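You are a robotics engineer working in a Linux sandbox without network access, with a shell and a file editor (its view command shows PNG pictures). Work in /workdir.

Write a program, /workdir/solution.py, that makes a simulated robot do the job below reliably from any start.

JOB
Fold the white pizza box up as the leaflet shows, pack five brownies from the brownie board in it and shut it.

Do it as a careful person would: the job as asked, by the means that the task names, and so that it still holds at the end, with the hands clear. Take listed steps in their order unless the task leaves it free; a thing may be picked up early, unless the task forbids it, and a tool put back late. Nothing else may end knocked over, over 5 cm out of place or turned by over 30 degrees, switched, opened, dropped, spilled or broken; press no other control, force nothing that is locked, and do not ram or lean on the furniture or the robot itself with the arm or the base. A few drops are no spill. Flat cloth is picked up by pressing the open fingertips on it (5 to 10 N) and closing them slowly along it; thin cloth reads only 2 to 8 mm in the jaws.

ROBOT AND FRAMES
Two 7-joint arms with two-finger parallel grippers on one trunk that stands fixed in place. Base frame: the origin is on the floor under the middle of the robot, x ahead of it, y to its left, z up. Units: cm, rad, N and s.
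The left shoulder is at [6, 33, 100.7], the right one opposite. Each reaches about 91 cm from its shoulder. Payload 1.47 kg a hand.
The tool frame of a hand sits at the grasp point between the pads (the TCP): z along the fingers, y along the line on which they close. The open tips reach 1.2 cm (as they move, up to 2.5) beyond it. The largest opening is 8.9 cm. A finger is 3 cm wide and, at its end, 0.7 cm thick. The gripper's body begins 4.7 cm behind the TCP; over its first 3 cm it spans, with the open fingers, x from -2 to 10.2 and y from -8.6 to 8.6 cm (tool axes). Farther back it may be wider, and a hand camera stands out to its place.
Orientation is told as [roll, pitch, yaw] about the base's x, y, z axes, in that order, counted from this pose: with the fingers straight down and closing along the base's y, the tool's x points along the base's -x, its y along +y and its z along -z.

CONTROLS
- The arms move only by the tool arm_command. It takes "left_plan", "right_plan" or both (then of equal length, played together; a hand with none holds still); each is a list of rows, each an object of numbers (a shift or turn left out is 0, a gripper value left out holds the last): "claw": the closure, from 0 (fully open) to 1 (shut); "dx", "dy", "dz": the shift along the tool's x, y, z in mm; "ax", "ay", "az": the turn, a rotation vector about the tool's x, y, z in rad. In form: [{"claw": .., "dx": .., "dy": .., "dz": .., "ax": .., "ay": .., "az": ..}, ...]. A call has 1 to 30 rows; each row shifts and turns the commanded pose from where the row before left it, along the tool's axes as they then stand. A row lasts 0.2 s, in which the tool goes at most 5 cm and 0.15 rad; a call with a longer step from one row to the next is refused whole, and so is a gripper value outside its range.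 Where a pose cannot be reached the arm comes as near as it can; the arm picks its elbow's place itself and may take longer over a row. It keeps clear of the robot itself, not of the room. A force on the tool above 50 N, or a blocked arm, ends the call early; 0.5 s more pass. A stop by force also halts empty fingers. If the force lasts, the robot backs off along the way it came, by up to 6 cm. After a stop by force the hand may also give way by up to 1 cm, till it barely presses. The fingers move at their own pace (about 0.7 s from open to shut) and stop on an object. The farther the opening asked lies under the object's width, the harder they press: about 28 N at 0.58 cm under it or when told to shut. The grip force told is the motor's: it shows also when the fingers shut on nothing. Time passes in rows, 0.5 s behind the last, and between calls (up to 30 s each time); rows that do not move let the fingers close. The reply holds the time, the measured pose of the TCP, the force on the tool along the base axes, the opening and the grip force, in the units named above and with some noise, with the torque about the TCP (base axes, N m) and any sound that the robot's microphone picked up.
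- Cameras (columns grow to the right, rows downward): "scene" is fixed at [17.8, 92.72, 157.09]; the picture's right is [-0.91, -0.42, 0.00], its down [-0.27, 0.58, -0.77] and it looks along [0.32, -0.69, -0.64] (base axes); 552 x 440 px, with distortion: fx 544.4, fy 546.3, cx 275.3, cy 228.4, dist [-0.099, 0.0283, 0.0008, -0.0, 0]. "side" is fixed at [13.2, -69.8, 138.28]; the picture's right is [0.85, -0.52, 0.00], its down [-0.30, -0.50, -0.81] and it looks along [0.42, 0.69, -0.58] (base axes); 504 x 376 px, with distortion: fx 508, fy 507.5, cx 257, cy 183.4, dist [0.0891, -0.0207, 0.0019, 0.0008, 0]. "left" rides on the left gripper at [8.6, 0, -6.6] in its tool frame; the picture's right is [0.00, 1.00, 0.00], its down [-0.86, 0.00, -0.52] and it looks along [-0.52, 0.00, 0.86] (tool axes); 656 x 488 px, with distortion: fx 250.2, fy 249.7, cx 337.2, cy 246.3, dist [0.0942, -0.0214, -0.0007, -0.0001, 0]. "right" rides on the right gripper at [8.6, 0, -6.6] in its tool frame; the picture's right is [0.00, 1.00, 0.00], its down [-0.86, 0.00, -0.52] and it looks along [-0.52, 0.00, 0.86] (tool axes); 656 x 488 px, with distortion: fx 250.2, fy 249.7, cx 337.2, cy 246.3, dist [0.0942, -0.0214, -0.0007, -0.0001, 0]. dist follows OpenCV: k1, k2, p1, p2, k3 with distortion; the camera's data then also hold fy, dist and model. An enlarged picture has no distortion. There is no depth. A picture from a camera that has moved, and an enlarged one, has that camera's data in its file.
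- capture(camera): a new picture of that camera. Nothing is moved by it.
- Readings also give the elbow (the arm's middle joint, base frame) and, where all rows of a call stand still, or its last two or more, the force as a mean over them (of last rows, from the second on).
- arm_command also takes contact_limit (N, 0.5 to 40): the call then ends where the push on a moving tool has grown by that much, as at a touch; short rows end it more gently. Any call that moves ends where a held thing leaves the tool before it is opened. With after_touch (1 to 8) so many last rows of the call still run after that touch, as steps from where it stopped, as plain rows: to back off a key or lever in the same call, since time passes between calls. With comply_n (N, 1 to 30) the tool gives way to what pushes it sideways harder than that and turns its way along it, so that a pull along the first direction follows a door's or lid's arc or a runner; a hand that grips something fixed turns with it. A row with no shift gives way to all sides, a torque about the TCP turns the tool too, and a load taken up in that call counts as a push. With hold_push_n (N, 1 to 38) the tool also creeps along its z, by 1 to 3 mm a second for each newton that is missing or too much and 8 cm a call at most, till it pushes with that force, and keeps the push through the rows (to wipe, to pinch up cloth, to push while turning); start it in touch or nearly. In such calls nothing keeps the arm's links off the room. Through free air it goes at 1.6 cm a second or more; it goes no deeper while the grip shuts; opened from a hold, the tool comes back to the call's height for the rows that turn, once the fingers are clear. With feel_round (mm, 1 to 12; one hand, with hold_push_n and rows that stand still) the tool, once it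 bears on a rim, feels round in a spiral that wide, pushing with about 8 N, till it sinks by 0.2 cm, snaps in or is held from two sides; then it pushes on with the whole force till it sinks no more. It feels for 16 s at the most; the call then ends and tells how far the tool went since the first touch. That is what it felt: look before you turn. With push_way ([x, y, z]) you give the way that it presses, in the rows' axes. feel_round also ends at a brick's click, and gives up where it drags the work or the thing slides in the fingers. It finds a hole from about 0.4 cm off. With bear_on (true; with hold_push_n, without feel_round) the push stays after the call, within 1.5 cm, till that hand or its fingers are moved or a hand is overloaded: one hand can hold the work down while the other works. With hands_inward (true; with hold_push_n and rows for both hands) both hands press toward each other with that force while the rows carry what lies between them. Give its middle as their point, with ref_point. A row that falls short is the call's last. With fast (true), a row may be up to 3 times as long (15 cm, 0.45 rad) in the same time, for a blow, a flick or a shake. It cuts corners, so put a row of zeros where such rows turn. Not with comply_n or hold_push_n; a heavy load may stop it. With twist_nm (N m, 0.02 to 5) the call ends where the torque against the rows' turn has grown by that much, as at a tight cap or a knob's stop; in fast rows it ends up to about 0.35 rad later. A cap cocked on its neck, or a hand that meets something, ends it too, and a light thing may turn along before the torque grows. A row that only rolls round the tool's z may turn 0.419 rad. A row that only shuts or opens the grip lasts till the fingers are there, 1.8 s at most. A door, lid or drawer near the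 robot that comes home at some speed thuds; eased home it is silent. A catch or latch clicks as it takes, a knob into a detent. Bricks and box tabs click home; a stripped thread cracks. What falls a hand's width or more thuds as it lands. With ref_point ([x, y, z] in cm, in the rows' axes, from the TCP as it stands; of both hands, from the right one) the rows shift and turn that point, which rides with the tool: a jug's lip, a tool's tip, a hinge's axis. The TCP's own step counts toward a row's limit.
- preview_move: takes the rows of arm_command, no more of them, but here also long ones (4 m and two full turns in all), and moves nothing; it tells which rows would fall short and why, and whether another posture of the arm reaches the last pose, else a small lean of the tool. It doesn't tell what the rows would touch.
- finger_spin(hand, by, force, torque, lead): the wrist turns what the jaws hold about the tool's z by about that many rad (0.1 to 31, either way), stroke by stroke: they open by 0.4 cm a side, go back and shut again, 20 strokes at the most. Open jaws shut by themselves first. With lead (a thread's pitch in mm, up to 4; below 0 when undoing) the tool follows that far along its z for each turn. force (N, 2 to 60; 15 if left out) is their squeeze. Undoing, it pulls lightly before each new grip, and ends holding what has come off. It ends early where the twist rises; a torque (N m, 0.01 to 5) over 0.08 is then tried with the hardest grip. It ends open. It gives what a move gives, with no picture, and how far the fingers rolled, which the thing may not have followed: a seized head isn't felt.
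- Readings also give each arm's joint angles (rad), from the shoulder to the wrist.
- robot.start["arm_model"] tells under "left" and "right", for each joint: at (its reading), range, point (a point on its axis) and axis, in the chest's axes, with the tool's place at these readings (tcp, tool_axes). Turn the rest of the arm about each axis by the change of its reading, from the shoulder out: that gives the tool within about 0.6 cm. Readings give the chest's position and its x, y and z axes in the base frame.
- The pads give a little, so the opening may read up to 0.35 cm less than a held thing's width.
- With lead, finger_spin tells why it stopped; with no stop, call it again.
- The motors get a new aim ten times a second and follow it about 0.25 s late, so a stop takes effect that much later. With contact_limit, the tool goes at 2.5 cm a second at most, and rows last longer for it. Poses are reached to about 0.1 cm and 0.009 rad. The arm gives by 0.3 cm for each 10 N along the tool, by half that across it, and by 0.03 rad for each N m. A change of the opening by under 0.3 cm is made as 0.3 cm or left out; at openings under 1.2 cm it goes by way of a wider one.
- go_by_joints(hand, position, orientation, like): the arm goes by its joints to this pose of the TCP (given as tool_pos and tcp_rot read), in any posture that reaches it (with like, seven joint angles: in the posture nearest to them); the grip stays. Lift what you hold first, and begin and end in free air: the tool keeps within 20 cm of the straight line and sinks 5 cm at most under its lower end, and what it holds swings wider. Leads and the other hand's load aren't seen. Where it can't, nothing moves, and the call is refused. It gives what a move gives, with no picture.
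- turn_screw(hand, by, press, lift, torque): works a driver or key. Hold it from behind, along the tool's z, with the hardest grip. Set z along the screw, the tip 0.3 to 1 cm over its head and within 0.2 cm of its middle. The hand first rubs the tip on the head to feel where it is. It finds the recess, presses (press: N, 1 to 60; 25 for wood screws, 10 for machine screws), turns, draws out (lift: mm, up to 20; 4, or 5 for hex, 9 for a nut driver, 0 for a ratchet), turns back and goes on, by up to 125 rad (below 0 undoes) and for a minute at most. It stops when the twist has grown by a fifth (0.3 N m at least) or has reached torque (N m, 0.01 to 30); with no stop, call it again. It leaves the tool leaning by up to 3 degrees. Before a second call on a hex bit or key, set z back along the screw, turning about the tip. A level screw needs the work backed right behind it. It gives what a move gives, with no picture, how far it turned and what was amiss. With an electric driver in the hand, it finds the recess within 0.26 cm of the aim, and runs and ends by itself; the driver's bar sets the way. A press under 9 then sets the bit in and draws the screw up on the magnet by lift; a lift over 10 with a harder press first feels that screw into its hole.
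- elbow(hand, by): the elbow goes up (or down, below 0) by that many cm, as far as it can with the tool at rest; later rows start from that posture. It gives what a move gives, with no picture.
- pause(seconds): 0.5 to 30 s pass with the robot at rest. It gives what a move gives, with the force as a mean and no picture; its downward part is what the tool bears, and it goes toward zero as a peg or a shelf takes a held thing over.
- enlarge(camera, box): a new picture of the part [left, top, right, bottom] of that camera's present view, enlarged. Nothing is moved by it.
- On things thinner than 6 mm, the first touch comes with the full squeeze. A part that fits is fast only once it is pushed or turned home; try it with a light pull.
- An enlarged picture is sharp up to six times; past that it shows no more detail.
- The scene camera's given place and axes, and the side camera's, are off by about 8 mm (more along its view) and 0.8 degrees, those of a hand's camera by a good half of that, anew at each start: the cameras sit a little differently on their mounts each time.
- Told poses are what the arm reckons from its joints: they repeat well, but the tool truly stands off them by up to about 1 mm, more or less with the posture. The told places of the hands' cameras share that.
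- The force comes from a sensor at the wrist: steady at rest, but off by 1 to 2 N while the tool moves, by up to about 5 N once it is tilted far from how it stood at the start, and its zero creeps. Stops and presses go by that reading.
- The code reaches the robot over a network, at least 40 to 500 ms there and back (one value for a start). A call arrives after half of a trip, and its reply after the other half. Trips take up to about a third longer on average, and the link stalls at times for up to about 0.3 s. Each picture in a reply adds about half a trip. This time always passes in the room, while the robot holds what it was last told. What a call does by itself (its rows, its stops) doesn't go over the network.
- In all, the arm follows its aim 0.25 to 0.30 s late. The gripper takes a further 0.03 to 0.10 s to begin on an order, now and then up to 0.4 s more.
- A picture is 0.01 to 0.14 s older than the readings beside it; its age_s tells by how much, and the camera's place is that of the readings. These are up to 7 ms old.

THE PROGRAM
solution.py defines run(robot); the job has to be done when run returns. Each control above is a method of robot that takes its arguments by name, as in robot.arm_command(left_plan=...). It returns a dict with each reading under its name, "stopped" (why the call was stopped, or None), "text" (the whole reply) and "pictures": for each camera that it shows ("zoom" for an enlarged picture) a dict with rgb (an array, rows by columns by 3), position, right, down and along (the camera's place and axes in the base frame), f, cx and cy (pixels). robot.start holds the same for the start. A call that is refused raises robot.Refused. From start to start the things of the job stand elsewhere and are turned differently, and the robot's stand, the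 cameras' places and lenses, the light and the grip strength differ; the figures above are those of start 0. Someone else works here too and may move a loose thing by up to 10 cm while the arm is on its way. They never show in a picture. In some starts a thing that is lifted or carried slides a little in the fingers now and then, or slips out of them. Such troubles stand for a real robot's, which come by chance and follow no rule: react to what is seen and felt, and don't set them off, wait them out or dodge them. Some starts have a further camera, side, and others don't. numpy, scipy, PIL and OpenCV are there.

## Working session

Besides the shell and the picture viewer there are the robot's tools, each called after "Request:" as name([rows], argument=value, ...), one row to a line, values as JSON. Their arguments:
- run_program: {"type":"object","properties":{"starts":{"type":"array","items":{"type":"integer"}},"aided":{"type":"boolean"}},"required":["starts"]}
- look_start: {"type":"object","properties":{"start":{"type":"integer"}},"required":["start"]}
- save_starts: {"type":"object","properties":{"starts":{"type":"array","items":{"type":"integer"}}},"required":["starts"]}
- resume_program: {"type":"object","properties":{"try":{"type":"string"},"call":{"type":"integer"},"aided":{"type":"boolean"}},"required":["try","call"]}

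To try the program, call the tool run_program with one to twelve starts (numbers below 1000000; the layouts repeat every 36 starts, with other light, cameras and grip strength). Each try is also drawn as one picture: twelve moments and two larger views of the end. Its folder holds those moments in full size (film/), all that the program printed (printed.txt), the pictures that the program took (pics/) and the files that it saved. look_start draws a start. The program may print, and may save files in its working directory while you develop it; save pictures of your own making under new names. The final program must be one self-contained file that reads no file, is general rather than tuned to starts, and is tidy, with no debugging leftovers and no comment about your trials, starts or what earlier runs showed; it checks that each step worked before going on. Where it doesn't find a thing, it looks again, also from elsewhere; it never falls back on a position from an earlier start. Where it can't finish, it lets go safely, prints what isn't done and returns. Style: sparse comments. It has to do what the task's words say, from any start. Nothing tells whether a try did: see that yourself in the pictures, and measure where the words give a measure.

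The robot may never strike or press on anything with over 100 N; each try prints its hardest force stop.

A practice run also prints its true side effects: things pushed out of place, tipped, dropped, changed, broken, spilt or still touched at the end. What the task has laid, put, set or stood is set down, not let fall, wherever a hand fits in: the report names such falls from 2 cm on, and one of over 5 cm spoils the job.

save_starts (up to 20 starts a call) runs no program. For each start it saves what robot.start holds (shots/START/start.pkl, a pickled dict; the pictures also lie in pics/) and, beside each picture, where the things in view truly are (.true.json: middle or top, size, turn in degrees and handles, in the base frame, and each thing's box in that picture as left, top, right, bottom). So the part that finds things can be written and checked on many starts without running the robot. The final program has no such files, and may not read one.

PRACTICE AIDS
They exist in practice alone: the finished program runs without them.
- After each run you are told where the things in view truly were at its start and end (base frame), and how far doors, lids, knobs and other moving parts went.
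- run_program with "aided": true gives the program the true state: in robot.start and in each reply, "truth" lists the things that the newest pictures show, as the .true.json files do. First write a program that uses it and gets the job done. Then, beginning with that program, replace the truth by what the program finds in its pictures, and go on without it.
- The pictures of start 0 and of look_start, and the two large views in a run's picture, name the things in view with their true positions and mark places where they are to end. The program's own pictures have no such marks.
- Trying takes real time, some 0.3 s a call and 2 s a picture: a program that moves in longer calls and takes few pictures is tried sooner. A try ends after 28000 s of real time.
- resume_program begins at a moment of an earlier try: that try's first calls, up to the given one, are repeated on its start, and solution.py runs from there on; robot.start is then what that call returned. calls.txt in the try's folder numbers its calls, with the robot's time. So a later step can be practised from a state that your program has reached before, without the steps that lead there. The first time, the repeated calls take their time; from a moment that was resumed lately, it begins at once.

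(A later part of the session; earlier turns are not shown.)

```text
Stopped: a place could not be reached. Not done: find the flat box, lay it out, near side up, far side up, near front ear in, far front ear in, edge of the front up, front wall up and locked, make room for the lid, back ears in, flap up, near wing up, far wing up, back wall up, pack five brownies, shut the lid
The hands could not be drawn clear.

start 57: the program ran to its end; ended at 669 s after 357 calls; force stops 0; side effects: none; picture: runs/076_start57/film.png
truly, at the start (base frame, cm): white pizza box middle [57.5, 5.4, 74.1], turned 15.0 degrees; brownie middle [56.5, -29.2, 75.9], turned -111.0 degrees; white pizza box inside top [57.5, 5.6, 74.3], turned 15.0 degrees; brownie middle [67.4, -26.3, 75.9], turned -120.0 degrees; brownie middle [59.8, -22.6, 75.9], turned -118.0 degrees; brownie middle [73.4, -33.4, 75.9], turned -116.0 degrees; brownie middle [64.2, -32.9, 75.9], turned -113.0 degrees; white pizza box left back ear middle [43.1, 14.2, 74.1], turned to 0.0 degrees (shut 90.0, open 0.0); white pizza box left side middle [46.2, 2.4, 74.1], turned to 0.0 degrees (shut 90.0, open 0.0); white pizza box back wall middle [54.4, 17.2, 74.1], turned to -0.0 degrees (shut 90.0, open 0.0); white pizza box left lid wing middle [41.0, 26.2, 74.1], turned to 0.0 degrees (shut 90.0, open 0.0); white pizza box left front ear middle [49.4, -9.4, 74.1], turned to -0.0 degrees (shut 90.0, open 0.0); white pizza box lid middle [51.5, 28.6, 74.1], turned to -0.0 degrees (shut 90.0, open 0.0); white pizza box front wall middle [60.7, -6.4, 74.1], turned to -0.0 degrees (shut 90.0, open 0.0); white pizza box right back ear middle [65.8, 20.2, 74.1], turned to 0.0 degrees (shut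 90.0, open 0.0); white pizza box right side middle [68.9, 8.4, 74.1], turned to 0.0 degrees (shut 90.0, open 0.0)
truly, at the end (base frame, cm): white pizza box middle [53.1, 1.1, 74.1], turned -1.0 degrees; brownie middle [58.0, 4.9, 75.2], turned -91.0 degrees; white pizza box inside top [53.1, 1.3, 74.3], turned -1.0 degrees; brownie middle [55.9, -1.9, 75.2], turned -91.0 degrees; brownie middle [48.0, 5.1, 75.2], turned -91.0 degrees; white pizza box wall top middle [52.9, -8.2, 79.3], turned to 82.0 degrees (shut 90.0, open 0.0); white pizza box front wall middle [52.9, -8.5, 76.7], turned to 89.5 degrees (shut 90.0, open 0.0); white pizza box inner wall middle [52.9, -7.8, 76.8], turned to 97.1 degrees (shut 90.0, open 0.0); white pizza box right front ear middle [59.1, -8.3, 76.7], turned to 89.6 degrees (shut 90.0, open 0.0); white pizza box lid flap middle [52.9, -7.5, 76.5], turned to 88.0 degrees (shut 90.0, open 0.0); white pizza box back wall middle [53.2, 10.8, 76.7], turned to 89.9 degrees (shut 90.0, open 0.0); white pizza box right back ear middle [59.6, 10.4, 76.7], turned to 89.6 degrees (shut 90.0, open 0.0); white pizza box left front ear middle [46.6, -8.1, 76.7], turned to 89.6 degrees (shut 90.0, open 0.0); white pizza box left back ear middle [46.9, 10.6, 76.7], turned to 89.6 degrees (shut 90.0, open 0.0); white pizza box lid middle [53.1, 1.7, 78.9], turned to 92.2 degrees (shut 90.0, open 0.0); white pizza box right lid wing middle [61.7, 1.2, 76.9], turned to 92.5 degrees (shut 90.0, open 0.0)
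truly, parts that move: white pizza box left back ear turns from 90 (shut) to 0 (open) degrees: 0 at the start, -16.1 to 155.5 on the way, 89.6 at the end; white pizza box left side turns from 90 (shut) to 0 (open) degrees: 0 at the start, 0 to 142 on the way, 89.4 at the end; white pizza box back wall turns from 90 (shut) to 0 (open) degrees: -0 at the start, -0.6 to 89.9 on the way, 89.9 at the end; white pizza box left lid wing turns from 90 (shut) to 0 (open) degrees: 0 at the start, 0 to 159.1 on the way, 92.7 at the end; white pizza box left front ear turns from 90 (shut) to 0 (open) degrees: -0 at the start, -16.1 to 150 on the way, 89.6 at the end; white pizza box lid turns from 90 (shut) to 0 (open) degrees: -0 at the start, -1.1 to 92.2 on the way, 92.2 at the end; white pizza box front wall turns from 90 (shut) to 0 (open) degrees: -0 at the start, -0 to 90.7 on the way, 89.5 at the end; white pizza box right back ear turns from 90 (shut) to 0 (open) degrees: 0 at the start, -6.1 to 154.5 on the way, 89.6 at the end
The box is folded, holds five brownies and is shut.

start 58: the program ran to its end; ended at 624 s after 367 calls; force stops 0; side effects: none; picture: runs/076_start58/film.png
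truly, at the start (base frame, cm): white pizza box middle [54.9, 0.7, 74.1], turned -20.0 degrees; brownie middle [66.5, -21.5, 75.9], turned 116.0 degrees; white pizza box inside top [54.9, 0.8, 74.3], turned -20.0 degrees; brownie middle [58.5, -24.5, 75.9], turned 113.0 degrees; brownie middle [61.2, -31.4, 75.9], turned 107.0 degrees; brownie middle [69.1, -28.4, 75.9], turned 109.0 degrees; brownie middle [51.9, -31.0, 75.9], turned 111.0 degrees; white pizza box left side middle [43.8, 4.6, 74.1], turned to 0.0 degrees (shut 90.0, open 0.0); white pizza box left front ear middle [39.7, -6.9, 74.1], turned to -0.0 degrees (shut 90.0, open 0.0); white pizza box left back ear middle [48.0, 16.1, 74.1], turned to 0.0 degrees (shut 90.0, open 0.0); white pizza box front wall middle [50.7, -10.9, 74.1], turned to -0.0 degrees (shut 90.0, open 0.0); white pizza box back wall middle [59.0, 12.2, 74.1], turned to -0.0 degrees (shut 90.0, open 0.0); white pizza box wall top middle [49.7, -13.6, 74.1], turned to -0.0 degrees (shut 90.0, open 0.0); white pizza box inner wall middle [48.8, -16.2, 74.1], turned to 0.0 degrees (shut 90.0, open 0.0); brownie board middle [59.8, -28.0, 74.5], turned 111.0 degrees; white pizza box right side middle [65.9, -3.3, 74.1], turned to 0.0 degrees (shut 90.0, open 0.0)
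truly, at the end (base frame, cm): white pizza box middle [50.0, 9.7, 74.1], turned -3.0 degrees; brownie middle [55.1, 13.4, 75.2], turned 87.0 degrees; white pizza box inside top [50.0, 9.9, 74.3], turned -3.0 degrees; brownie middle [52.7, 6.5, 75.2], turned 87.0 degrees; brownie middle [50.2, 13.5, 75.2], turned 87.0 degrees; brownie middle [46.8, 6.9, 75.2], turned 87.0 degrees; brownie middle [45.1, 13.9, 75.2], turned 87.0 degrees; white pizza box wall top middle [49.5, 0.4, 79.3], turned to 81.2 degrees (shut 90.0, open 0.0); white pizza box front wall middle [49.4, 0.1, 76.7], turned to 89.5 degrees (shut 90.0, open 0.0); white pizza box inner wall middle [49.5, 0.8, 76.8], turned to 97.9 degrees (shut 90.0, open 0.0); white pizza box right front ear middle [55.7, 0.1, 76.7], turned to 89.6 degrees (shut 90.0, open 0.0); white pizza box lid flap middle [49.5, 1.1, 76.5], turned to 88.1 degrees (shut 90.0, open 0.0); white pizza box back wall middle [50.5, 19.4, 76.7], turned to 89.9 degrees (shut 90.0, open 0.0); white pizza box right back ear middle [56.8, 18.7, 76.7], turned to 89.6 degrees (shut 90.0, open 0.0); white pizza box left front ear middle [43.2, 0.7, 76.7], turned to 89.6 degrees (shut 90.0, open 0.0); white pizza box left back ear middle [44.1, 19.4, 76.7], turned to 89.6 degrees (shut 90.0, open 0.0)
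truly, parts that move: white pizza box left side turns from 90 (shut) to 0 (open) degrees: 0 at the start, 0 to 140.8 on the way, 89.4 at the end; white pizza box left front ear turns from 90 (shut) to 0 (open) degrees: -0 at the start, -12.9 to 147 on the way, 89.6 at the end; white pizza box left back ear turns from 90 (shut) to 0 (open) degrees: 0 at the start, -12.9 to 162.1 on the way, 89.6 at the end; white pizza box front wall turns from 90 (shut) to 0 (open) degrees: -0 at the start, -0.1 to 90.6 on the way, 89.5 at the end; white pizza box back wall turns from 90 (shut) to 0 (open) degrees: -0 at the start, -0.7 to 89.9 on the way, 89.9 at the end; white pizza box wall top turns from 90 (shut) to 0 (open) degrees: -0 at the start, -0 to 96.3 on the way, 81.2 at the end; white pizza box inner wall turns from 90 (shut) to 0 (open) degrees: 0 at the start, 0 to 108.4 on the way, 97.9 at the end; white pizza box right side turns from 90 (shut) to 0 (open) degrees: 0 at the start, 0 to 139.1 on the way, 89.4 at the end
The box is folded, holds five brownies and is shut.

start 59: the program ran to its end; ended at 621 s after 368 calls; force stops 0; side effects: none; picture: runs/076_start59/film.png
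truly, at the start (base frame, cm): white pizza box middle [58.2, 2.2, 74.1], turned 17.0 degrees; brownie middle [65.0, -25.0, 75.9], turned 115.0 degrees; white pizza box inside top [58.2, 2.3, 74.3], turned 17.0 degrees; brownie middle [58.6, -31.6, 75.9], turned 112.0 degrees; brownie middle [75.7, -28.7, 75.9], turned 110.0 degrees; brownie middle [67.8, -31.9, 75.9], turned 108.0 degrees; brownie middle [72.9, -21.8, 75.9], turned 117.0 degrees; white pizza box left side middle [47.0, -1.2, 74.1], turned to 0.0 degrees (shut 90.0, open 0.0); white pizza box left back ear middle [43.5, 10.4, 74.1], turned to 0.0 degrees (shut 90.0, open 0.0); white pizza box left front ear middle [50.6, -12.9, 74.1], turned to -0.0 degrees (shut 90.0, open 0.0); white pizza box back wall middle [54.7, 13.9, 74.1], turned to -0.0 degrees (shut 90.0, open 0.0); white pizza box front wall middle [61.8, -9.5, 74.1], turned to -0.0 degrees (shut 90.0, open 0.0); white pizza box wall top middle [62.6, -12.3, 74.1], turned to -0.0 degrees (shut 90.0, open 0.0); white pizza box left lid wing middle [40.9, 22.3, 74.1], turned to 0.0 degrees (shut 90.0, open 0.0); white pizza box right side middle [69.4, 5.6, 74.1], turned to 0.0 degrees (shut 90.0, open 0.0); white pizza box inner wall middle [63.4, -15.0, 74.1], turned to -0.0 degrees (shut 90.0, open 0.0)
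truly, at the end (base frame, cm): white pizza box middle [54.7, 1.3, 74.1], turned -3.0 degrees; brownie middle [59.8, 4.8, 75.2], turned 86.0 degrees; white pizza box inside top [54.7, 1.5, 74.3], turned -3.0 degrees; brownie middle [57.2, -1.9, 75.2], turned 87.0 degrees; brownie middle [54.6, 5.2, 75.2], turned 87.0 degrees; brownie middle [51.3, -1.4, 75.2], turned 87.0 degrees; brownie middle [49.6, 5.4, 75.2], turned 87.0 degrees; white pizza box wall top middle [54.1, -8.1, 79.3], turned to 81.6 degrees (shut 90.0, open 0.0); white pizza box front wall middle [54.1, -8.4, 76.7], turned to 89.5 degrees (shut 90.0, open 0.0); white pizza box right front ear middle [60.4, -8.4, 76.7], turned to 89.6 degrees (shut 90.0, open 0.0); white pizza box inner wall middle [54.2, -7.7, 76.8], turned to 97.6 degrees (shut 90.0, open 0.0); white pizza box back wall middle [55.2, 10.9, 76.7], turned to 89.8 degrees (shut 90.0, open 0.0); white pizza box lid flap middle [54.2, -7.3, 76.5], turned to 87.9 degrees (shut 90.0, open 0.0); white pizza box right back ear middle [61.5, 10.2, 76.7], turned to 89.6 degrees (shut 90.0, open 0.0); white pizza box left front ear middle [47.9, -7.7, 76.7], turned to 89.6 degrees (shut 90.0, open 0.0); white pizza box left back ear middle [48.9, 11.0, 76.7], turned to 89.8 degrees (shut 90.0, open 0.0)
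truly, parts that move: white pizza box left side turns from 90 (shut) to 0 (open) degrees: 0 at the start, 0 to 140.9 on the way, 89.5 at the end; white pizza box left back ear turns from 90 (shut) to 0 (open) degrees: 0 at the start, -13.1 to 169.2 on the way, 89.8 at the end; white pizza box left front ear turns from 90 (shut) to 0 (open) degrees: -0 at the start, -13.1 to 148.8 on the way, 89.6 at the end; white pizza box back wall turns from 90 (shut) to 0 (open) degrees: -0 at the start, -0.6 to 90 on the way, 89.8 at the end; white pizza box front wall turns from 90 (shut) to 0 (open) degrees: -0 at the start, -0 to 90.8 on the way, 89.5 at the end; white pizza box wall top turns from 90 (shut) to 0 (open) degrees: -0 at the start, -0 to 97.4 on the way, 81.6 at the end; white pizza box left lid wing turns from 90 (shut) to 0 (open) degrees: 0 at the start, 0 to 160.7 on the way, 93.4 at the end; white pizza box right side turns from 90 (shut) to 0 (open) degrees: 0 at the start, 0 to 137.2 on the way, 89.4 at the end
The box is folded, holds five brownies and is shut.

start 60: the program ran to its end; ended at 769 s after 382 calls; force stops 1, the hardest at 50 N; side effects: none; picture: runs/076_start60/film.png
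truly, at the start (base frame, cm): white pizza box middle [52.1, 10.0, 74.1], turned 0.0 degrees; brownie middle [64.8, -31.1, 75.9], turned 97.0 degrees; white pizza box inside top [52.1, 10.2, 74.3], turned 0.0 degrees; brownie middle [63.6, -23.8, 75.9], turned 105.0 degrees; brownie middle [56.5, -32.5, 75.9], turned 96.0 degrees; brownie middle [47.5, -30.3, 75.9], turned 100.0 degrees; brownie middle [55.2, -25.2, 75.9], turned 102.0 degrees; brownie board middle [55.8, -28.8, 74.5], turned 100.0 degrees; white pizza box left side middle [40.4, 9.9, 74.1], turned to 0.0 degrees (shut 90.0, open 0.0); white pizza box front wall middle [52.2, -2.2, 74.1], turned to -0.0 degrees (shut 90.0, open 0.0); white pizza box left front ear middle [40.5, -2.3, 74.1], turned to -0.0 degrees (shut 90.0, open 0.0); white pizza box wall top middle [52.2, -5.1, 74.1], turned to -0.0 degrees (shut 90.0, open 0.0); white pizza box back wall middle [52.1, 22.2, 74.1], turned to -0.0 degrees (shut 90.0, open 0.0); white pizza box right side middle [63.8, 10.0, 74.1], turned to 0.0 degrees (shut 90.0, open 0.0); white pizza box inner wall middle [52.2, -8.0, 74.1], turned to 0.0 degrees (shut 90.0, open 0.0); white pizza box left back ear middle [40.4, 22.1, 74.1], turned to 0.0 degrees (shut 90.0, open 0.0)
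truly, at the end (base frame, cm): white pizza box middle [51.3, 0.8, 74.1], turned 0.0 degrees; brownie middle [56.2, 4.5, 75.2], turned 90.0 degrees; white pizza box inside top [51.4, 0.9, 74.3], turned 0.0 degrees; brownie middle [54.1, -2.2, 75.2], turned 90.0 degrees; brownie middle [51.1, 4.5, 75.2], turned 90.0 degrees; brownie middle [48.1, -2.3, 75.2], turned 90.0 degrees; brownie middle [46.1, 4.6, 75.2], turned 90.0 degrees; white pizza box wall top middle [51.3, -8.6, 79.3], turned to 81.9 degrees (shut 90.0, open 0.0); white pizza box front wall middle [51.3, -8.9, 76.7], turned to 89.5 degrees (shut 90.0, open 0.0); white pizza box right front ear middle [57.5, -8.6, 76.7], turned to 89.6 degrees (shut 90.0, open 0.0); white pizza box inner wall middle [51.3, -8.2, 76.8], turned to 97.2 degrees (shut 90.0, open 0.0); white pizza box lid flap middle [51.3, -7.8, 76.5], turned to 87.4 degrees (shut 90.0, open 0.0); white pizza box back wall middle [51.4, 10.5, 76.7], turned to 89.4 degrees (shut 90.0, open 0.0); white pizza box right back ear middle [57.7, 10.1, 76.7], turned to 89.6 degrees (shut 90.0, open 0.0); white pizza box left front ear middle [45.1, -8.5, 76.7], turned to 89.6 degrees (shut 90.0, open 0.0); white pizza box left back ear middle [45.1, 10.1, 76.7], turned to 89.6 degrees (shut 90.0, open 0.0)
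truly, parts that move: white pizza box left side turns from 90 (shut) to 0 (open) degrees: 0 at the start, 0 to 141.7 on the way, 89.5 at the end; white pizza box front wall turns from 90 (shut) to 0 (open) degrees: -0 at the start, -0 to 90.6 on the way, 89.5 at the end; white pizza box left front ear turns from 90 (shut) to 0 (open) degrees: -0 at the start, -14.8 to 148.1 on the way, 89.6 at the end; white pizza box wall top turns from 90 (shut) to 0 (open) degrees: -0 at the start, -0 to 97.4 on the way, 81.9 at the end; white pizza box back wall turns from 90 (shut) to 0 (open) degrees: -0 at the start, -0.4 to 90.4 on the way, 89.4 at the end; white pizza box right side turns from 90 (shut) to 0 (open) degrees: 0 at the start, 0 to 139.3 on the way, 89.5 at the end; white pizza box inner wall turns from 90 (shut) to 0 (open) degrees: 0 at the start, -0.2 to 108.7 on the way, 97.2 at the end; white pizza box left back ear turns from 90 (shut) to 0 (open) degrees: 0 at the start, -14.8 to 155 on the way, 89.6 at the end
fold the far side up: stopped in row 2 (left hand): the force on the tool passed its limit at 50 N (the readings are from after the stop)
The box is folded, holds five brownies and is shut.

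start 61: the program ran to its end; ended at 668 s after 384 calls; force stops 1, the hardest at 50 N; side effects: none; picture: runs/076_start61/film.png
truly, at the start (base frame, cm): white pizza box middle [61.0, 0.5, 74.2], turned 38.0 degrees; brownie middle [68.0, -24.4, 76.1], turned -81.0 degrees; white pizza box inside top [60.9, 0.6, 74.3], turned 38.0 degrees; brownie middle [69.6, -31.5, 76.0], turned -74.0 degrees; brownie middle [59.7, -26.3, 76.1], turned -79.0 degrees; brownie middle [77.1, -26.0, 76.0], turned -77.0 degrees; brownie middle [61.4, -33.4, 76.0], turned -72.0 degrees; white pizza box left back ear middle [44.3, 3.0, 74.2], turned to 0.0 degrees (shut 90.0, open 0.0); white pizza box left lid wing middle [37.7, 13.2, 74.1], turned to 0.0 degrees (shut 90.0, open 0.0); white pizza box left side middle [51.7, -6.7, 74.1], turned to 0.0 degrees (shut 90.0, open 0.0); white pizza box back wall middle [53.5, 10.2, 74.2], turned to 0.0 degrees (shut 90.0, open 0.0); white pizza box lid middle [46.3, 19.4, 74.2], turned to -0.0 degrees (shut 90.0, open 0.0); white pizza box left front ear middle [59.2, -16.4, 74.1], turned to 0.0 degrees (shut 90.0, open 0.0); white pizza box lid flap middle [39.5, 28.3, 74.1], turned to 0.0 degrees (shut 90.0, open 0.0); brownie board middle [68.8, -27.9, 74.6], turned -77.0 degrees; white pizza box right back ear middle [62.8, 17.3, 74.2], turned to 0.0 degrees (shut 90.0, open 0.0)
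truly, at the end (base frame, cm): white pizza box middle [53.5, 0.8, 74.1], turned -1.0 degrees; brownie middle [58.6, 4.5, 75.2], turned -91.0 degrees; white pizza box inside top [53.5, 1.0, 74.3], turned -1.0 degrees; brownie middle [56.4, -2.2, 75.2], turned -91.0 degrees; brownie middle [53.5, 4.8, 75.2], turned -91.0 degrees; brownie middle [50.4, -2.1, 75.2], turned -91.0 degrees; brownie middle [48.4, 4.8, 75.2], turned -91.0 degrees; white pizza box wall top middle [53.3, -8.5, 79.3], turned to 82.2 degrees (shut 90.0, open 0.0); white pizza box front wall middle [53.3, -8.9, 76.7], turned to 89.5 degrees (shut 90.0, open 0.0); white pizza box right front ear middle [59.5, -8.7, 76.7], turned to 89.6 degrees (shut 90.0, open 0.0); white pizza box inner wall middle [53.3, -8.2, 76.8], turned to 97.0 degrees (shut 90.0, open 0.0); white pizza box lid flap middle [53.3, -7.7, 76.5], turned to 85.4 degrees (shut 90.0, open 0.0); white pizza box back wall middle [53.7, 10.6, 76.7], turned to 87.7 degrees (shut 90.0, open 0.0); white pizza box right back ear middle [60.0, 10.0, 76.7], turned to 89.5 degrees (shut 90.0, open 0.0); white pizza box left front ear middle [47.0, -8.4, 76.7], turned to 89.6 degrees (shut 90.0, open 0.0); white pizza box left back ear middle [47.4, 10.3, 76.7], turned to 89.8 degrees (shut 90.0, open 0.0)
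truly, parts that move: white pizza box left back ear turns from 90 (shut) to 0 (open) degrees: 0 at the start, -16.9 to 156.9 on the way, 89.8 at the end; white pizza box left lid wing turns from 90 (shut) to 0 (open) degrees: 0 at the start, 0 to 158.9 on the way, 92.3 at the end; white pizza box left side turns from 90 (shut) to 0 (open) degrees: 0 at the start, 0 to 142.3 on the way, 89.6 at the end; white pizza box back wall turns from 90 (shut) to 0 (open) degrees: 0 at the start, -0.4 to 87.7 on the way, 87.7 at the end; white pizza box lid turns from 90 (shut) to 0 (open) degrees: -0 at the start, -1.2 to 94.4 on the way, 94.4 at the end; white pizza box left front ear turns from 90 (shut) to 0 (open) degrees: 0 at the start, -17 to 149 on the way, 89.6 at the end; white pizza box lid flap turns from 90 (shut) to 0 (open) degrees: 0 at the start, 0 to 104.3 on the way, 85.4 at the end; white pizza box right back ear turns from 90 (shut) to 0 (open) degrees: 0 at the start, -7.2 to 154.7 on the way, 89.5 at the end
move the box to a free place: stopped in row 3 (left hand): the force on the tool passed its limit at 50 N (the readings are from after the stop)
The box is folded, holds five brownies and is shut.

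start 64: the program ran to its end; ended at 762 s after 361 calls; force stops 0; side effects: none; picture: runs/076_start64/film.png
truly, at the start (base frame, cm): white pizza box middle [58.6, 6.4, 74.1], turned 21.0 degrees; brownie middle [72.2, -29.8, 75.9], turned 68.0 degrees; white pizza box inside top [58.6, 6.6, 74.3], turned 21.0 degrees; brownie middle [61.3, -32.6, 75.9], turned 59.0 degrees; brownie middle [64.6, -26.0, 75.9], turned 66.0 degrees; brownie middle [68.9, -36.4, 75.9], turned 61.0 degrees; brownie middle [55.4, -25.4, 75.9], turned 63.0 degrees; white pizza box left side middle [47.7, 2.3, 74.1], turned to 0.0 degrees (shut 90.0, open 0.0); white pizza box left back ear middle [43.4, 13.7, 74.1], turned to 0.0 degrees (shut 90.0, open 0.0); white pizza box back wall middle [54.3, 17.9, 74.1], turned to -0.0 degrees (shut 90.0, open 0.0); white pizza box left front ear middle [52.0, -9.2, 74.1], turned to -0.0 degrees (shut 90.0, open 0.0); brownie board middle [63.0, -29.3, 74.5], turned 63.0 degrees; white pizza box left lid wing middle [40.0, 25.3, 74.1], turned to 0.0 degrees (shut 90.0, open 0.0); white pizza box front wall middle [62.9, -5.0, 74.1], turned to -0.0 degrees (shut 90.0, open 0.0); white pizza box lid middle [50.2, 28.8, 74.1], turned to 0.0 degrees (shut 90.0, open 0.0); white pizza box wall top middle [64.0, -7.7, 74.1], turned to -0.0 degrees (shut 90.0, open 0.0)
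truly, at the end (base frame, cm): white pizza box middle [48.8, 0.7, 74.1], turned 1.0 degrees; brownie middle [53.4, 4.5, 75.2], turned 91.0 degrees; white pizza box inside top [48.8, 0.9, 74.3], turned 1.0 degrees; brownie middle [51.4, -2.3, 75.2], turned 91.0 degrees; brownie middle [48.4, 4.4, 75.2], turned 91.0 degrees; brownie middle [45.5, -2.4, 75.2], turned 91.0 degrees; brownie middle [43.4, 4.4, 75.2], turned 91.0 degrees; white pizza box wall top middle [48.9, -8.6, 79.3], turned to 82.1 degrees (shut 90.0, open 0.0); white pizza box front wall middle [48.9, -8.9, 76.7], turned to 89.5 degrees (shut 90.0, open 0.0); white pizza box inner wall middle [48.9, -8.2, 76.8], turned to 97.1 degrees (shut 90.0, open 0.0); white pizza box right front ear middle [55.1, -8.5, 76.7], turned to 89.6 degrees (shut 90.0, open 0.0); white pizza box lid flap middle [48.9, -7.9, 76.5], turned to 87.9 degrees (shut 90.0, open 0.0); white pizza box back wall middle [48.7, 10.4, 76.7], turned to 89.9 degrees (shut 90.0, open 0.0); white pizza box right back ear middle [55.0, 10.1, 76.7], turned to 90.4 degrees (shut 90.0, open 0.0); white pizza box left front ear middle [42.6, -8.7, 76.7], turned to 89.6 degrees (shut 90.0, open 0.0); white pizza box left back ear middle [42.4, 10.0, 76.7], turned to 89.6 degrees (shut 90.0, open 0.0)
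truly, parts that move: white pizza box left side turns from 90 (shut) to 0 (open) degrees: 0 at the start, 0 to 142.2 on the way, 89.4 at the end; white pizza box left back ear turns from 90 (shut) to 0 (open) degrees: 0 at the start, -16.8 to 153.9 on the way, 89.6 at the end; white pizza box back wall turns from 90 (shut) to 0 (open) degrees: -0 at the start, -0.6 to 90.5 on the way, 89.9 at the end; white pizza box left front ear turns from 90 (shut) to 0 (open) degrees: -0 at the start, -16.8 to 147.2 on the way, 89.6 at the end; white pizza box left lid wing turns from 90 (shut) to 0 (open) degrees: 0 at the start, 0 to 158.6 on the way, 92.6 at the end; white pizza box front wall turns from 90 (shut) to 0 (open) degrees: -0 at the start, -0 to 90.6 on the way, 89.5 at the end; white pizza box lid turns from 90 (shut) to 0 (open) degrees: 0 at the start, -1.1 to 92.2 on the way, 92.2 at the end; white pizza box wall top turns from 90 (shut) to 0 (open) degrees: -0 at the start, -0 to 97.1 on the way, 82.1 at the end
The box is folded, holds five brownies and is shut.

start 65: the program ran to its end; ended at 578 s after 343 calls; force stops 0; side effects: none; picture: runs/076_start65/film.png
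truly, at the start (base frame, cm): white pizza box middle [54.8, 5.0, 74.2], turned -4.0 degrees; brownie middle [56.1, -33.2, 75.9], turned -46.0 degrees; white pizza box inside top [54.9, 5.2, 74.3], turned -4.0 degrees; brownie middle [67.3, -32.1, 75.9], turned -41.0 degrees; brownie middle [70.6, -23.5, 75.9], turned -44.0 degrees; brownie middle [61.5, -38.3, 75.9], turned -39.0 degrees; brownie middle [62.0, -27.0, 75.9], turned -48.0 degrees; brownie board middle [64.7, -29.6, 74.5], turned -44.0 degrees; white pizza box left side middle [43.2, 5.9, 74.2], turned to -0.0 degrees (shut 90.0, open 0.0); white pizza box inner wall middle [53.6, -12.9, 74.1], turned to 0.0 degrees (shut 90.0, open 0.0); white pizza box left front ear middle [42.3, -6.4, 74.2], turned to 0.0 degrees (shut 90.0, open 0.0); white pizza box left back ear middle [44.0, 18.0, 74.2], turned to -0.0 degrees (shut 90.0, open 0.0); white pizza box wall top middle [53.8, -10.0, 74.2], turned to 0.0 degrees (shut 90.0, open 0.0); white pizza box front wall middle [54.0, -7.2, 74.2], turned to 0.0 degrees (shut 90.0, open 0.0); white pizza box back wall middle [55.7, 17.2, 74.2], turned to -0.1 degrees (shut 90.0, open 0.0); white pizza box right front ear middle [65.7, -8.0, 74.2], turned to 0.0 degrees (shut 90.0, open 0.0)
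truly, at the end (base frame, cm): white pizza box middle [49.3, 0.9, 74.1], turned -1.0 degrees; brownie middle [54.0, 4.6, 75.2], turned -1.0 degrees; white pizza box inside top [49.3, 1.1, 74.3], turned -1.0 degrees; brownie middle [51.9, -2.2, 75.2], turned -1.0 degrees; brownie middle [49.2, 4.7, 75.2], turned -1.0 degrees; brownie middle [45.9, -2.1, 75.2], turned 0.0 degrees; brownie middle [44.2, 4.8, 75.2], turned -91.0 degrees; white pizza box wall top middle [49.2, -8.4, 79.3], turned to 82.1 degrees (shut 90.0, open 0.0); white pizza box front wall middle [49.2, -8.8, 76.7], turned to 89.5 degrees (shut 90.0, open 0.0); white pizza box inner wall middle [49.2, -8.1, 76.8], turned to 97.1 degrees (shut 90.0, open 0.0); white pizza box right front ear middle [55.4, -8.5, 76.7], turned to 89.6 degrees (shut 90.0, open 0.0); white pizza box lid flap middle [49.2, -7.7, 76.5], turned to 86.9 degrees (shut 90.0, open 0.0); white pizza box back wall middle [49.4, 10.6, 76.7], turned to 89.0 degrees (shut 90.0, open 0.0); white pizza box right back ear middle [55.7, 10.2, 76.7], turned to 89.5 degrees (shut 90.0, open 0.0); white pizza box left front ear middle [42.9, -8.4, 76.7], turned to 89.6 degrees (shut 90.0, open 0.0); white pizza box left back ear middle [43.1, 10.3, 76.7], turned to 89.5 degrees (shut 90.0, open 0.0)
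truly, parts that move: white pizza box left side turns from 90 (shut) to 0 (open) degrees: -0 at the start, -0 to 141.4 on the way, 89.5 at the end; white pizza box inner wall turns from 90 (shut) to 0 (open) degrees: 0 at the start, -0.1 to 106 on the way, 97.1 at the end; white pizza box left front ear turns from 90 (shut) to 0 (open) degrees: 0 at the start, -14.1 to 147.8 on the way, 89.6 at the end; white pizza box left back ear turns from 90 (shut) to 0 (open) degrees: -0 at the start, -14.1 to 157.7 on the way, 89.5 at the end; white pizza box wall top turns from 90 (shut) to 0 (open) degrees: 0 at the start, 0 to 97.2 on the way, 82.1 at the end; white pizza box front wall turns from 90 (shut) to 0 (open) degrees: 0 at the start, -0.1 to 90.6 on the way, 89.5 at the end; white pizza box back wall turns from 90 (shut) to 0 (open) degrees: -0.1 at the start, -0.5 to 89 on the way, 89 at the end; white pizza box right front ear turns from 90 (shut) to 0 (open) degrees: 0 at the start, -7.3 to 150.5 on the way, 89.6 at the end
The box is folded, holds five brownies and is shut.

start 66: the program ran to its end; ended at 640 s after 375 calls; force stops 0; side effects: none; picture: runs/076_start66/film.png
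truly, at the start (base frame, cm): white pizza box middle [51.7, 8.1, 74.2], turned -2.0 degrees; brownie middle [56.8, -20.8, 75.9], turned -113.0 degrees; white pizza box inside top [51.7, 8.3, 74.3], turned -2.0 degrees; brownie middle [48.7, -18.0, 75.9], turned -111.0 degrees; brownie middle [54.3, -27.8, 75.9], turned -106.0 degrees; brownie middle [63.6, -27.1, 75.9], turned -109.0 degrees; brownie middle [46.3, -25.0, 75.9], turned -104.0 degrees; brownie board middle [55.6, -24.3, 74.5], turned -109.0 degrees; white pizza box left side middle [40.0, 8.5, 74.2], turned to -0.0 degrees (shut 90.0, open 0.0); white pizza box left back ear middle [40.4, 20.6, 74.2], turned to -0.0 degrees (shut 90.0, open 0.0); white pizza box left front ear middle [39.6, -3.8, 74.2], turned to 0.0 degrees (shut 90.0, open 0.0); white pizza box back wall middle [52.1, 20.3, 74.2], turned to -0.1 degrees (shut 90.0, open 0.0); white pizza box front wall middle [51.3, -4.1, 74.2], turned to 0.0 degrees (shut 90.0, open 0.0); white pizza box wall top middle [51.2, -7.0, 74.2], turned to 0.0 degrees (shut 90.0, open 0.0); white pizza box left lid wing middle [41.8, 32.7, 74.1], turned to 0.0 degrees (shut 90.0, open 0.0); white pizza box inner wall middle [51.2, -9.9, 74.1], turned to 0.0 degrees (shut 90.0, open 0.0)
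truly, at the end (base frame, cm): white pizza box middle [51.4, 0.9, 74.1], turned 0.0 degrees; brownie middle [56.3, 4.6, 75.2], turned -90.0 degrees; white pizza box inside top [51.4, 1.1, 74.3], turned 0.0 degrees; brownie middle [54.3, -2.1, 75.2], turned -90.0 degrees; brownie middle [51.2, 4.7, 75.2], turned -90.0 degrees; brownie middle [48.2, -2.1, 75.2], turned -90.0 degrees; brownie middle [46.1, 4.7, 75.2], turned -90.0 degrees; white pizza box wall top middle [51.4, -8.5, 79.3], turned to 81.8 degrees (shut 90.0, open 0.0); white pizza box front wall middle [51.4, -8.8, 76.7], turned to 89.5 degrees (shut 90.0, open 0.0); white pizza box inner wall middle [51.4, -8.1, 76.8], turned to 97.3 degrees (shut 90.0, open 0.0); white pizza box right front ear middle [57.6, -8.4, 76.7], turned to 89.6 degrees (shut 90.0, open 0.0); white pizza box back wall middle [51.4, 10.6, 76.7], turned to 90.0 degrees (shut 90.0, open 0.0); white pizza box lid flap middle [51.4, -7.7, 76.5], turned to 88.2 degrees (shut 90.0, open 0.0); white pizza box right back ear middle [57.7, 10.2, 76.7], turned to 89.6 degrees (shut 90.0, open 0.0); white pizza box left front ear middle [45.1, -8.4, 76.7], turned to 89.6 degrees (shut 90.0, open 0.0); white pizza box left back ear middle [45.1, 10.2, 76.7], turned to 89.6 degrees (shut 90.0, open 0.0)
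truly, parts that move: white pizza box left side turns from 90 (shut) to 0 (open) degrees: -0 at the start, -0 to 141.2 on the way, 89.4 at the end; white pizza box left back ear turns from 90 (shut) to 0 (open) degrees: -0 at the start, -13.7 to 155.2 on the way, 89.6 at the end; white pizza box left front ear turns from 90 (shut) to 0 (open) degrees: 0 at the start, -13.8 to 147.9 on the way, 89.6 at the end; white pizza box back wall turns from 90 (shut) to 0 (open) degrees: -0.1 at the start, -0.7 to 90.2 on the way, 90 at the end; white pizza box front wall turns from 90 (shut) to 0 (open) degrees: 0 at the start, 0 to 90.8 on the way, 89.5 at the end; white pizza box wall top turns from 90 (shut) to 0 (open) degrees: 0 at the start, 0 to 96.8 on the way, 81.8 at the end; white pizza box left lid wing turns from 90 (shut) to 0 (open) degrees: 0 at the start, 0 to 158.4 on the way, 92 at the end; white pizza box inner wall turns from 90 (shut) to 0 (open) degrees: 0 at the start, -0.2 to 107.1 on the way, 97.3 at the end
The box is folded, holds five brownies and is shut.

start 68: the program ran to its end; ended at 756 s after 356 calls; force stops 0; side effects: none; picture: runs/076_start68/film.png
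truly, at the start (base frame, cm): white pizza box middle [59.6, 10.6, 74.1], turned 21.0 degrees; brownie middle [55.7, -34.9, 75.9], turned -84.0 degrees; white pizza box inside top [59.5, 10.8, 74.3], turned 21.0 degrees; brownie middle [72.7, -31.1, 75.9], turned -90.0 degrees; brownie middle [64.2, -34.8, 75.9], turned -87.0 degrees; brownie middle [55.7, -27.5, 75.9], turned -92.0 degrees; brownie middle [64.2, -27.4, 75.9], turned -93.0 degrees; white pizza box left side middle [48.6, 6.4, 74.1], turned to 0.0 degrees (shut 90.0, open 0.0); white pizza box left back ear middle [44.2, 17.7, 74.1], turned to 0.0 degrees (shut 90.0, open 0.0); white pizza box left front ear middle [53.1, -5.0, 74.1], turned to -0.0 degrees (shut 90.0, open 0.0); white pizza box back wall middle [55.1, 22.0, 74.1], turned to -0.0 degrees (shut 90.0, open 0.0); white pizza box front wall middle [64.0, -0.8, 74.1], turned to -0.0 degrees (shut 90.0, open 0.0); white pizza box left lid wing middle [40.8, 29.4, 74.1], turned to 0.0 degrees (shut 90.0, open 0.0); white pizza box wall top middle [65.0, -3.5, 74.1], turned to -0.0 degrees (shut 90.0, open 0.0); brownie board middle [64.2, -31.1, 74.5], turned -90.0 degrees; white pizza box inner wall middle [66.0, -6.1, 74.1], turned to -0.0 degrees (shut 90.0, open 0.0)
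truly, at the end (base frame, cm): white pizza box middle [53.4, 1.1, 74.1], turned -1.0 degrees; brownie middle [58.3, 5.0, 75.2], turned -91.0 degrees; white pizza box inside top [53.4, 1.3, 74.3], turned -1.0 degrees; brownie middle [50.0, -1.7, 75.2], turned -91.0 degrees; brownie middle [48.0, 5.2, 75.2], turned -91.0 degrees; white pizza box wall top middle [53.3, -8.2, 79.3], turned to 81.7 degrees (shut 90.0, open 0.0); white pizza box front wall middle [53.3, -8.6, 76.7], turned to 89.5 degrees (shut 90.0, open 0.0); white pizza box inner wall middle [53.3, -7.9, 76.8], turned to 97.5 degrees (shut 90.0, open 0.0); white pizza box right front ear middle [59.5, -8.3, 76.7], turned to 89.6 degrees (shut 90.0, open 0.0); white pizza box lid flap middle [53.3, -7.5, 76.5], turned to 88.0 degrees (shut 90.0, open 0.0); white pizza box back wall middle [53.6, 10.8, 76.7], turned to 90.0 degrees (shut 90.0, open 0.0); white pizza box right back ear middle [59.9, 10.3, 76.7], turned to 89.6 degrees (shut 90.0, open 0.0); white pizza box left front ear middle [47.0, -8.1, 76.7], turned to 89.6 degrees (shut 90.0, open 0.0); white pizza box left back ear middle [47.3, 10.6, 76.7], turned to 89.6 degrees (shut 90.0, open 0.0); white pizza box lid middle [53.4, 1.6, 78.9], turned to 92.1 degrees (shut 90.0, open 0.0); white pizza box right lid wing middle [61.9, 1.2, 76.9], turned to 95.7 degrees (shut 90.0, open 0.0)
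truly, parts that move: white pizza box left side turns from 90 (shut) to 0 (open) degrees: 0 at the start, 0 to 142.8 on the way, 89.4 at the end; white pizza box left back ear turns from 90 (shut) to 0 (open) degrees: 0 at the start, -18.3 to 155.9 on the way, 89.6 at the end; white pizza box left front ear turns from 90 (shut) to 0 (open) degrees: -0 at the start, -18.4 to 148.7 on the way, 89.6 at the end; white pizza box back wall turns from 90 (shut) to 0 (open) degrees: -0 at the start, -0.7 to 90.5 on the way, 90 at the end; white pizza box front wall turns from 90 (shut) to 0 (open) degrees: -0 at the start, -0.1 to 90.6 on the way, 89.5 at the end; white pizza box left lid wing turns from 90 (shut) to 0 (open) degrees: 0 at the start, 0 to 159 on the way, 92.9 at the end; white pizza box wall top turns from 90 (shut) to 0 (open) degrees: -0 at the start, -0 to 96 on the way, 81.7 at the end; white pizza box inner wall turns from 90 (shut) to 0 (open) degrees: -0 at the start, -0 to 108.6 on the way, 97.5 at the end
The box is folded, holds five brownies and is shut.
```

```bash
cd /workdir
echo "--- 55"; cut -c1-330 runs/076_start55/log.txt | head -30
```

```text
--- 55
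== 0 find the flat box call 0 robot 0s real 0s
[2] 9 l(47.98 24.04 22.84) F(-0 -0 0) w0.00 r(48.03 -7.98 22.90) F(0 -0 -0) w0.00   El[7,34,130,0.5,-0.2,-0.2] Er[13,-31,130,-0.4,0.1,1.0]
[5] 13 l(48.05 23.94 18.87) F(0 -0 0) w0.00 r(48.01 -7.99 19.02) F(0 -0 -0) w0.00  
[8] 22 r(-1.93 -6.12 9.86) F(-0 -0 -0) w0.00   Er[29,-15,106,0.6,1.3,0.6] right hand out of reach, approached as far as the arm can: row 7 (row 7: the arm is stretched; short by 3.0 cm and 0.017 rad)
[9] 24 l(-14.67 7.40 18.40) F(-0 -0 0) w0.00 r(-1.84 -5.93 8.84) F(0 -0 -0) w0.00   right hand out of reach, approached as far as the arm can: row 1 (row 1: the arm is stretched; short by 3.2 cm and 0.0 rad)
[10] 25 l(-14.66 7.39 18.40) F(-0 -0 0) w0.00 r(-1.73 -5.76 7.69) F(0 -0 -0) w0.00   right hand out of reach, approached as far as the arm can: row 1 (row 1: the arm is stretched; short by 2.5 cm and 0.0 rad)
[11] 26 l(-14.67 7.40 18.40) F(-0 -0 -0) w0.00 r(-1.64 -5.72 7.25) F(-0 0 -0) w0.00   right hand out of reach, approached as far as the arm can: row 1 (row 1: the arm is stretched; short by 2.6 cm and 0.0 rad)
[12] 27 l(-14.67 7.40 18.40) F(-0 -0 0) w0.00 r(-1.59 -5.65 6.78) F(0 -0 -0) w0.00   right hand out of reach, approached as far as the arm can: row 1 (row 1: the arm is stretched; short by 2.4 cm and 0.0 rad)
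[13] 28 l(-14.67 7.40 18.40) F(-0 -0 0) w0.00 r(-1.61 -5.59 6.37) F(-0 -0 0) w0.00   right hand out of reach, approached as far as the arm can: row 1 (row 1: the arm is stretched; short by 2.2 cm and 0.0 rad)
PRINT Stopped: a place could not be reached. Not done: find the flat box, lay it out, near side up, far side up, near front ear in, far front ear in, edge of the front up, front wall up and locked, make room for the lid, back ears in, flap up, near wing up, far wing up, back wall up, pack five brownies, shut the lid
[14] 30 l(-14.68 7.39 18.26) F(-0 -0 0) w0.00 r(-1.60 -5.58 6.33) F(0 0 0) w0.00  
[15] 31 l(-14.66 7.38 18.63) F(-0 -0 -0) w0.00 r(-1.68 -5.60 7.99) F(0 -1 -0) w0.00   right hand out of reach, approached as far as the arm can: row 2 (row 2: the arm is stretched; short by 2.4 cm and 0.0 rad)
[16] 32 l(-14.66 7.37 18.63) F(-0 -0 -0) w0.00 r(-1.82 -5.71 8.99) F(-0 -0 -0) w0.00   right hand out of reach, approached as far as the arm can: row 1 (row 1: the arm is stretched; short by 2.0 cm and 0.0 rad)
[17] 33 l(-14.66 7.37 18.63) F(-0 -0 -0) w0.00 r(-1.88 -5.80 10.61) F(-0 -0 0) w0.00   right hand out of reach, approached as far as the arm can: row 1 (row 1: the arm is stretched; short by 0.9 cm and 0.0 rad)
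[18] 34 l(-14.66 7.38 18.63) F(-0 -0 -0) w0.00 r(-1.96 -5.86 10.83) F(0 0 0) w0.00   right hand out of reach, approached as far as the arm can: row 1 (row 1: the arm is stretched; short by 3.2 cm and 0.017 rad)
[19] 35 l(-14.66 7.37 18.63) F(-0 -0 0) w0.00 r(-1.93 -5.87 11.07) F(-0 -0 -0) w0.00   right hand out of reach, approached as far as the arm can: row 1 (row 1: the arm is stretched; short by 3.0 cm and 0.017 rad)
[20] 36 l(-14.66 7.37 18.63) F(-0 -0 -0) w0.00 r(-2.02 -5.92 11.47) F(0 -0 -0) w0.00   right hand out of reach, approached as far as the arm can: row 1 (row 1: the arm is stretched; short by 2.7 cm and 0.017 rad)
PRINT The hands could not be drawn clear.
== end call 20 robot 36s real 53s
```

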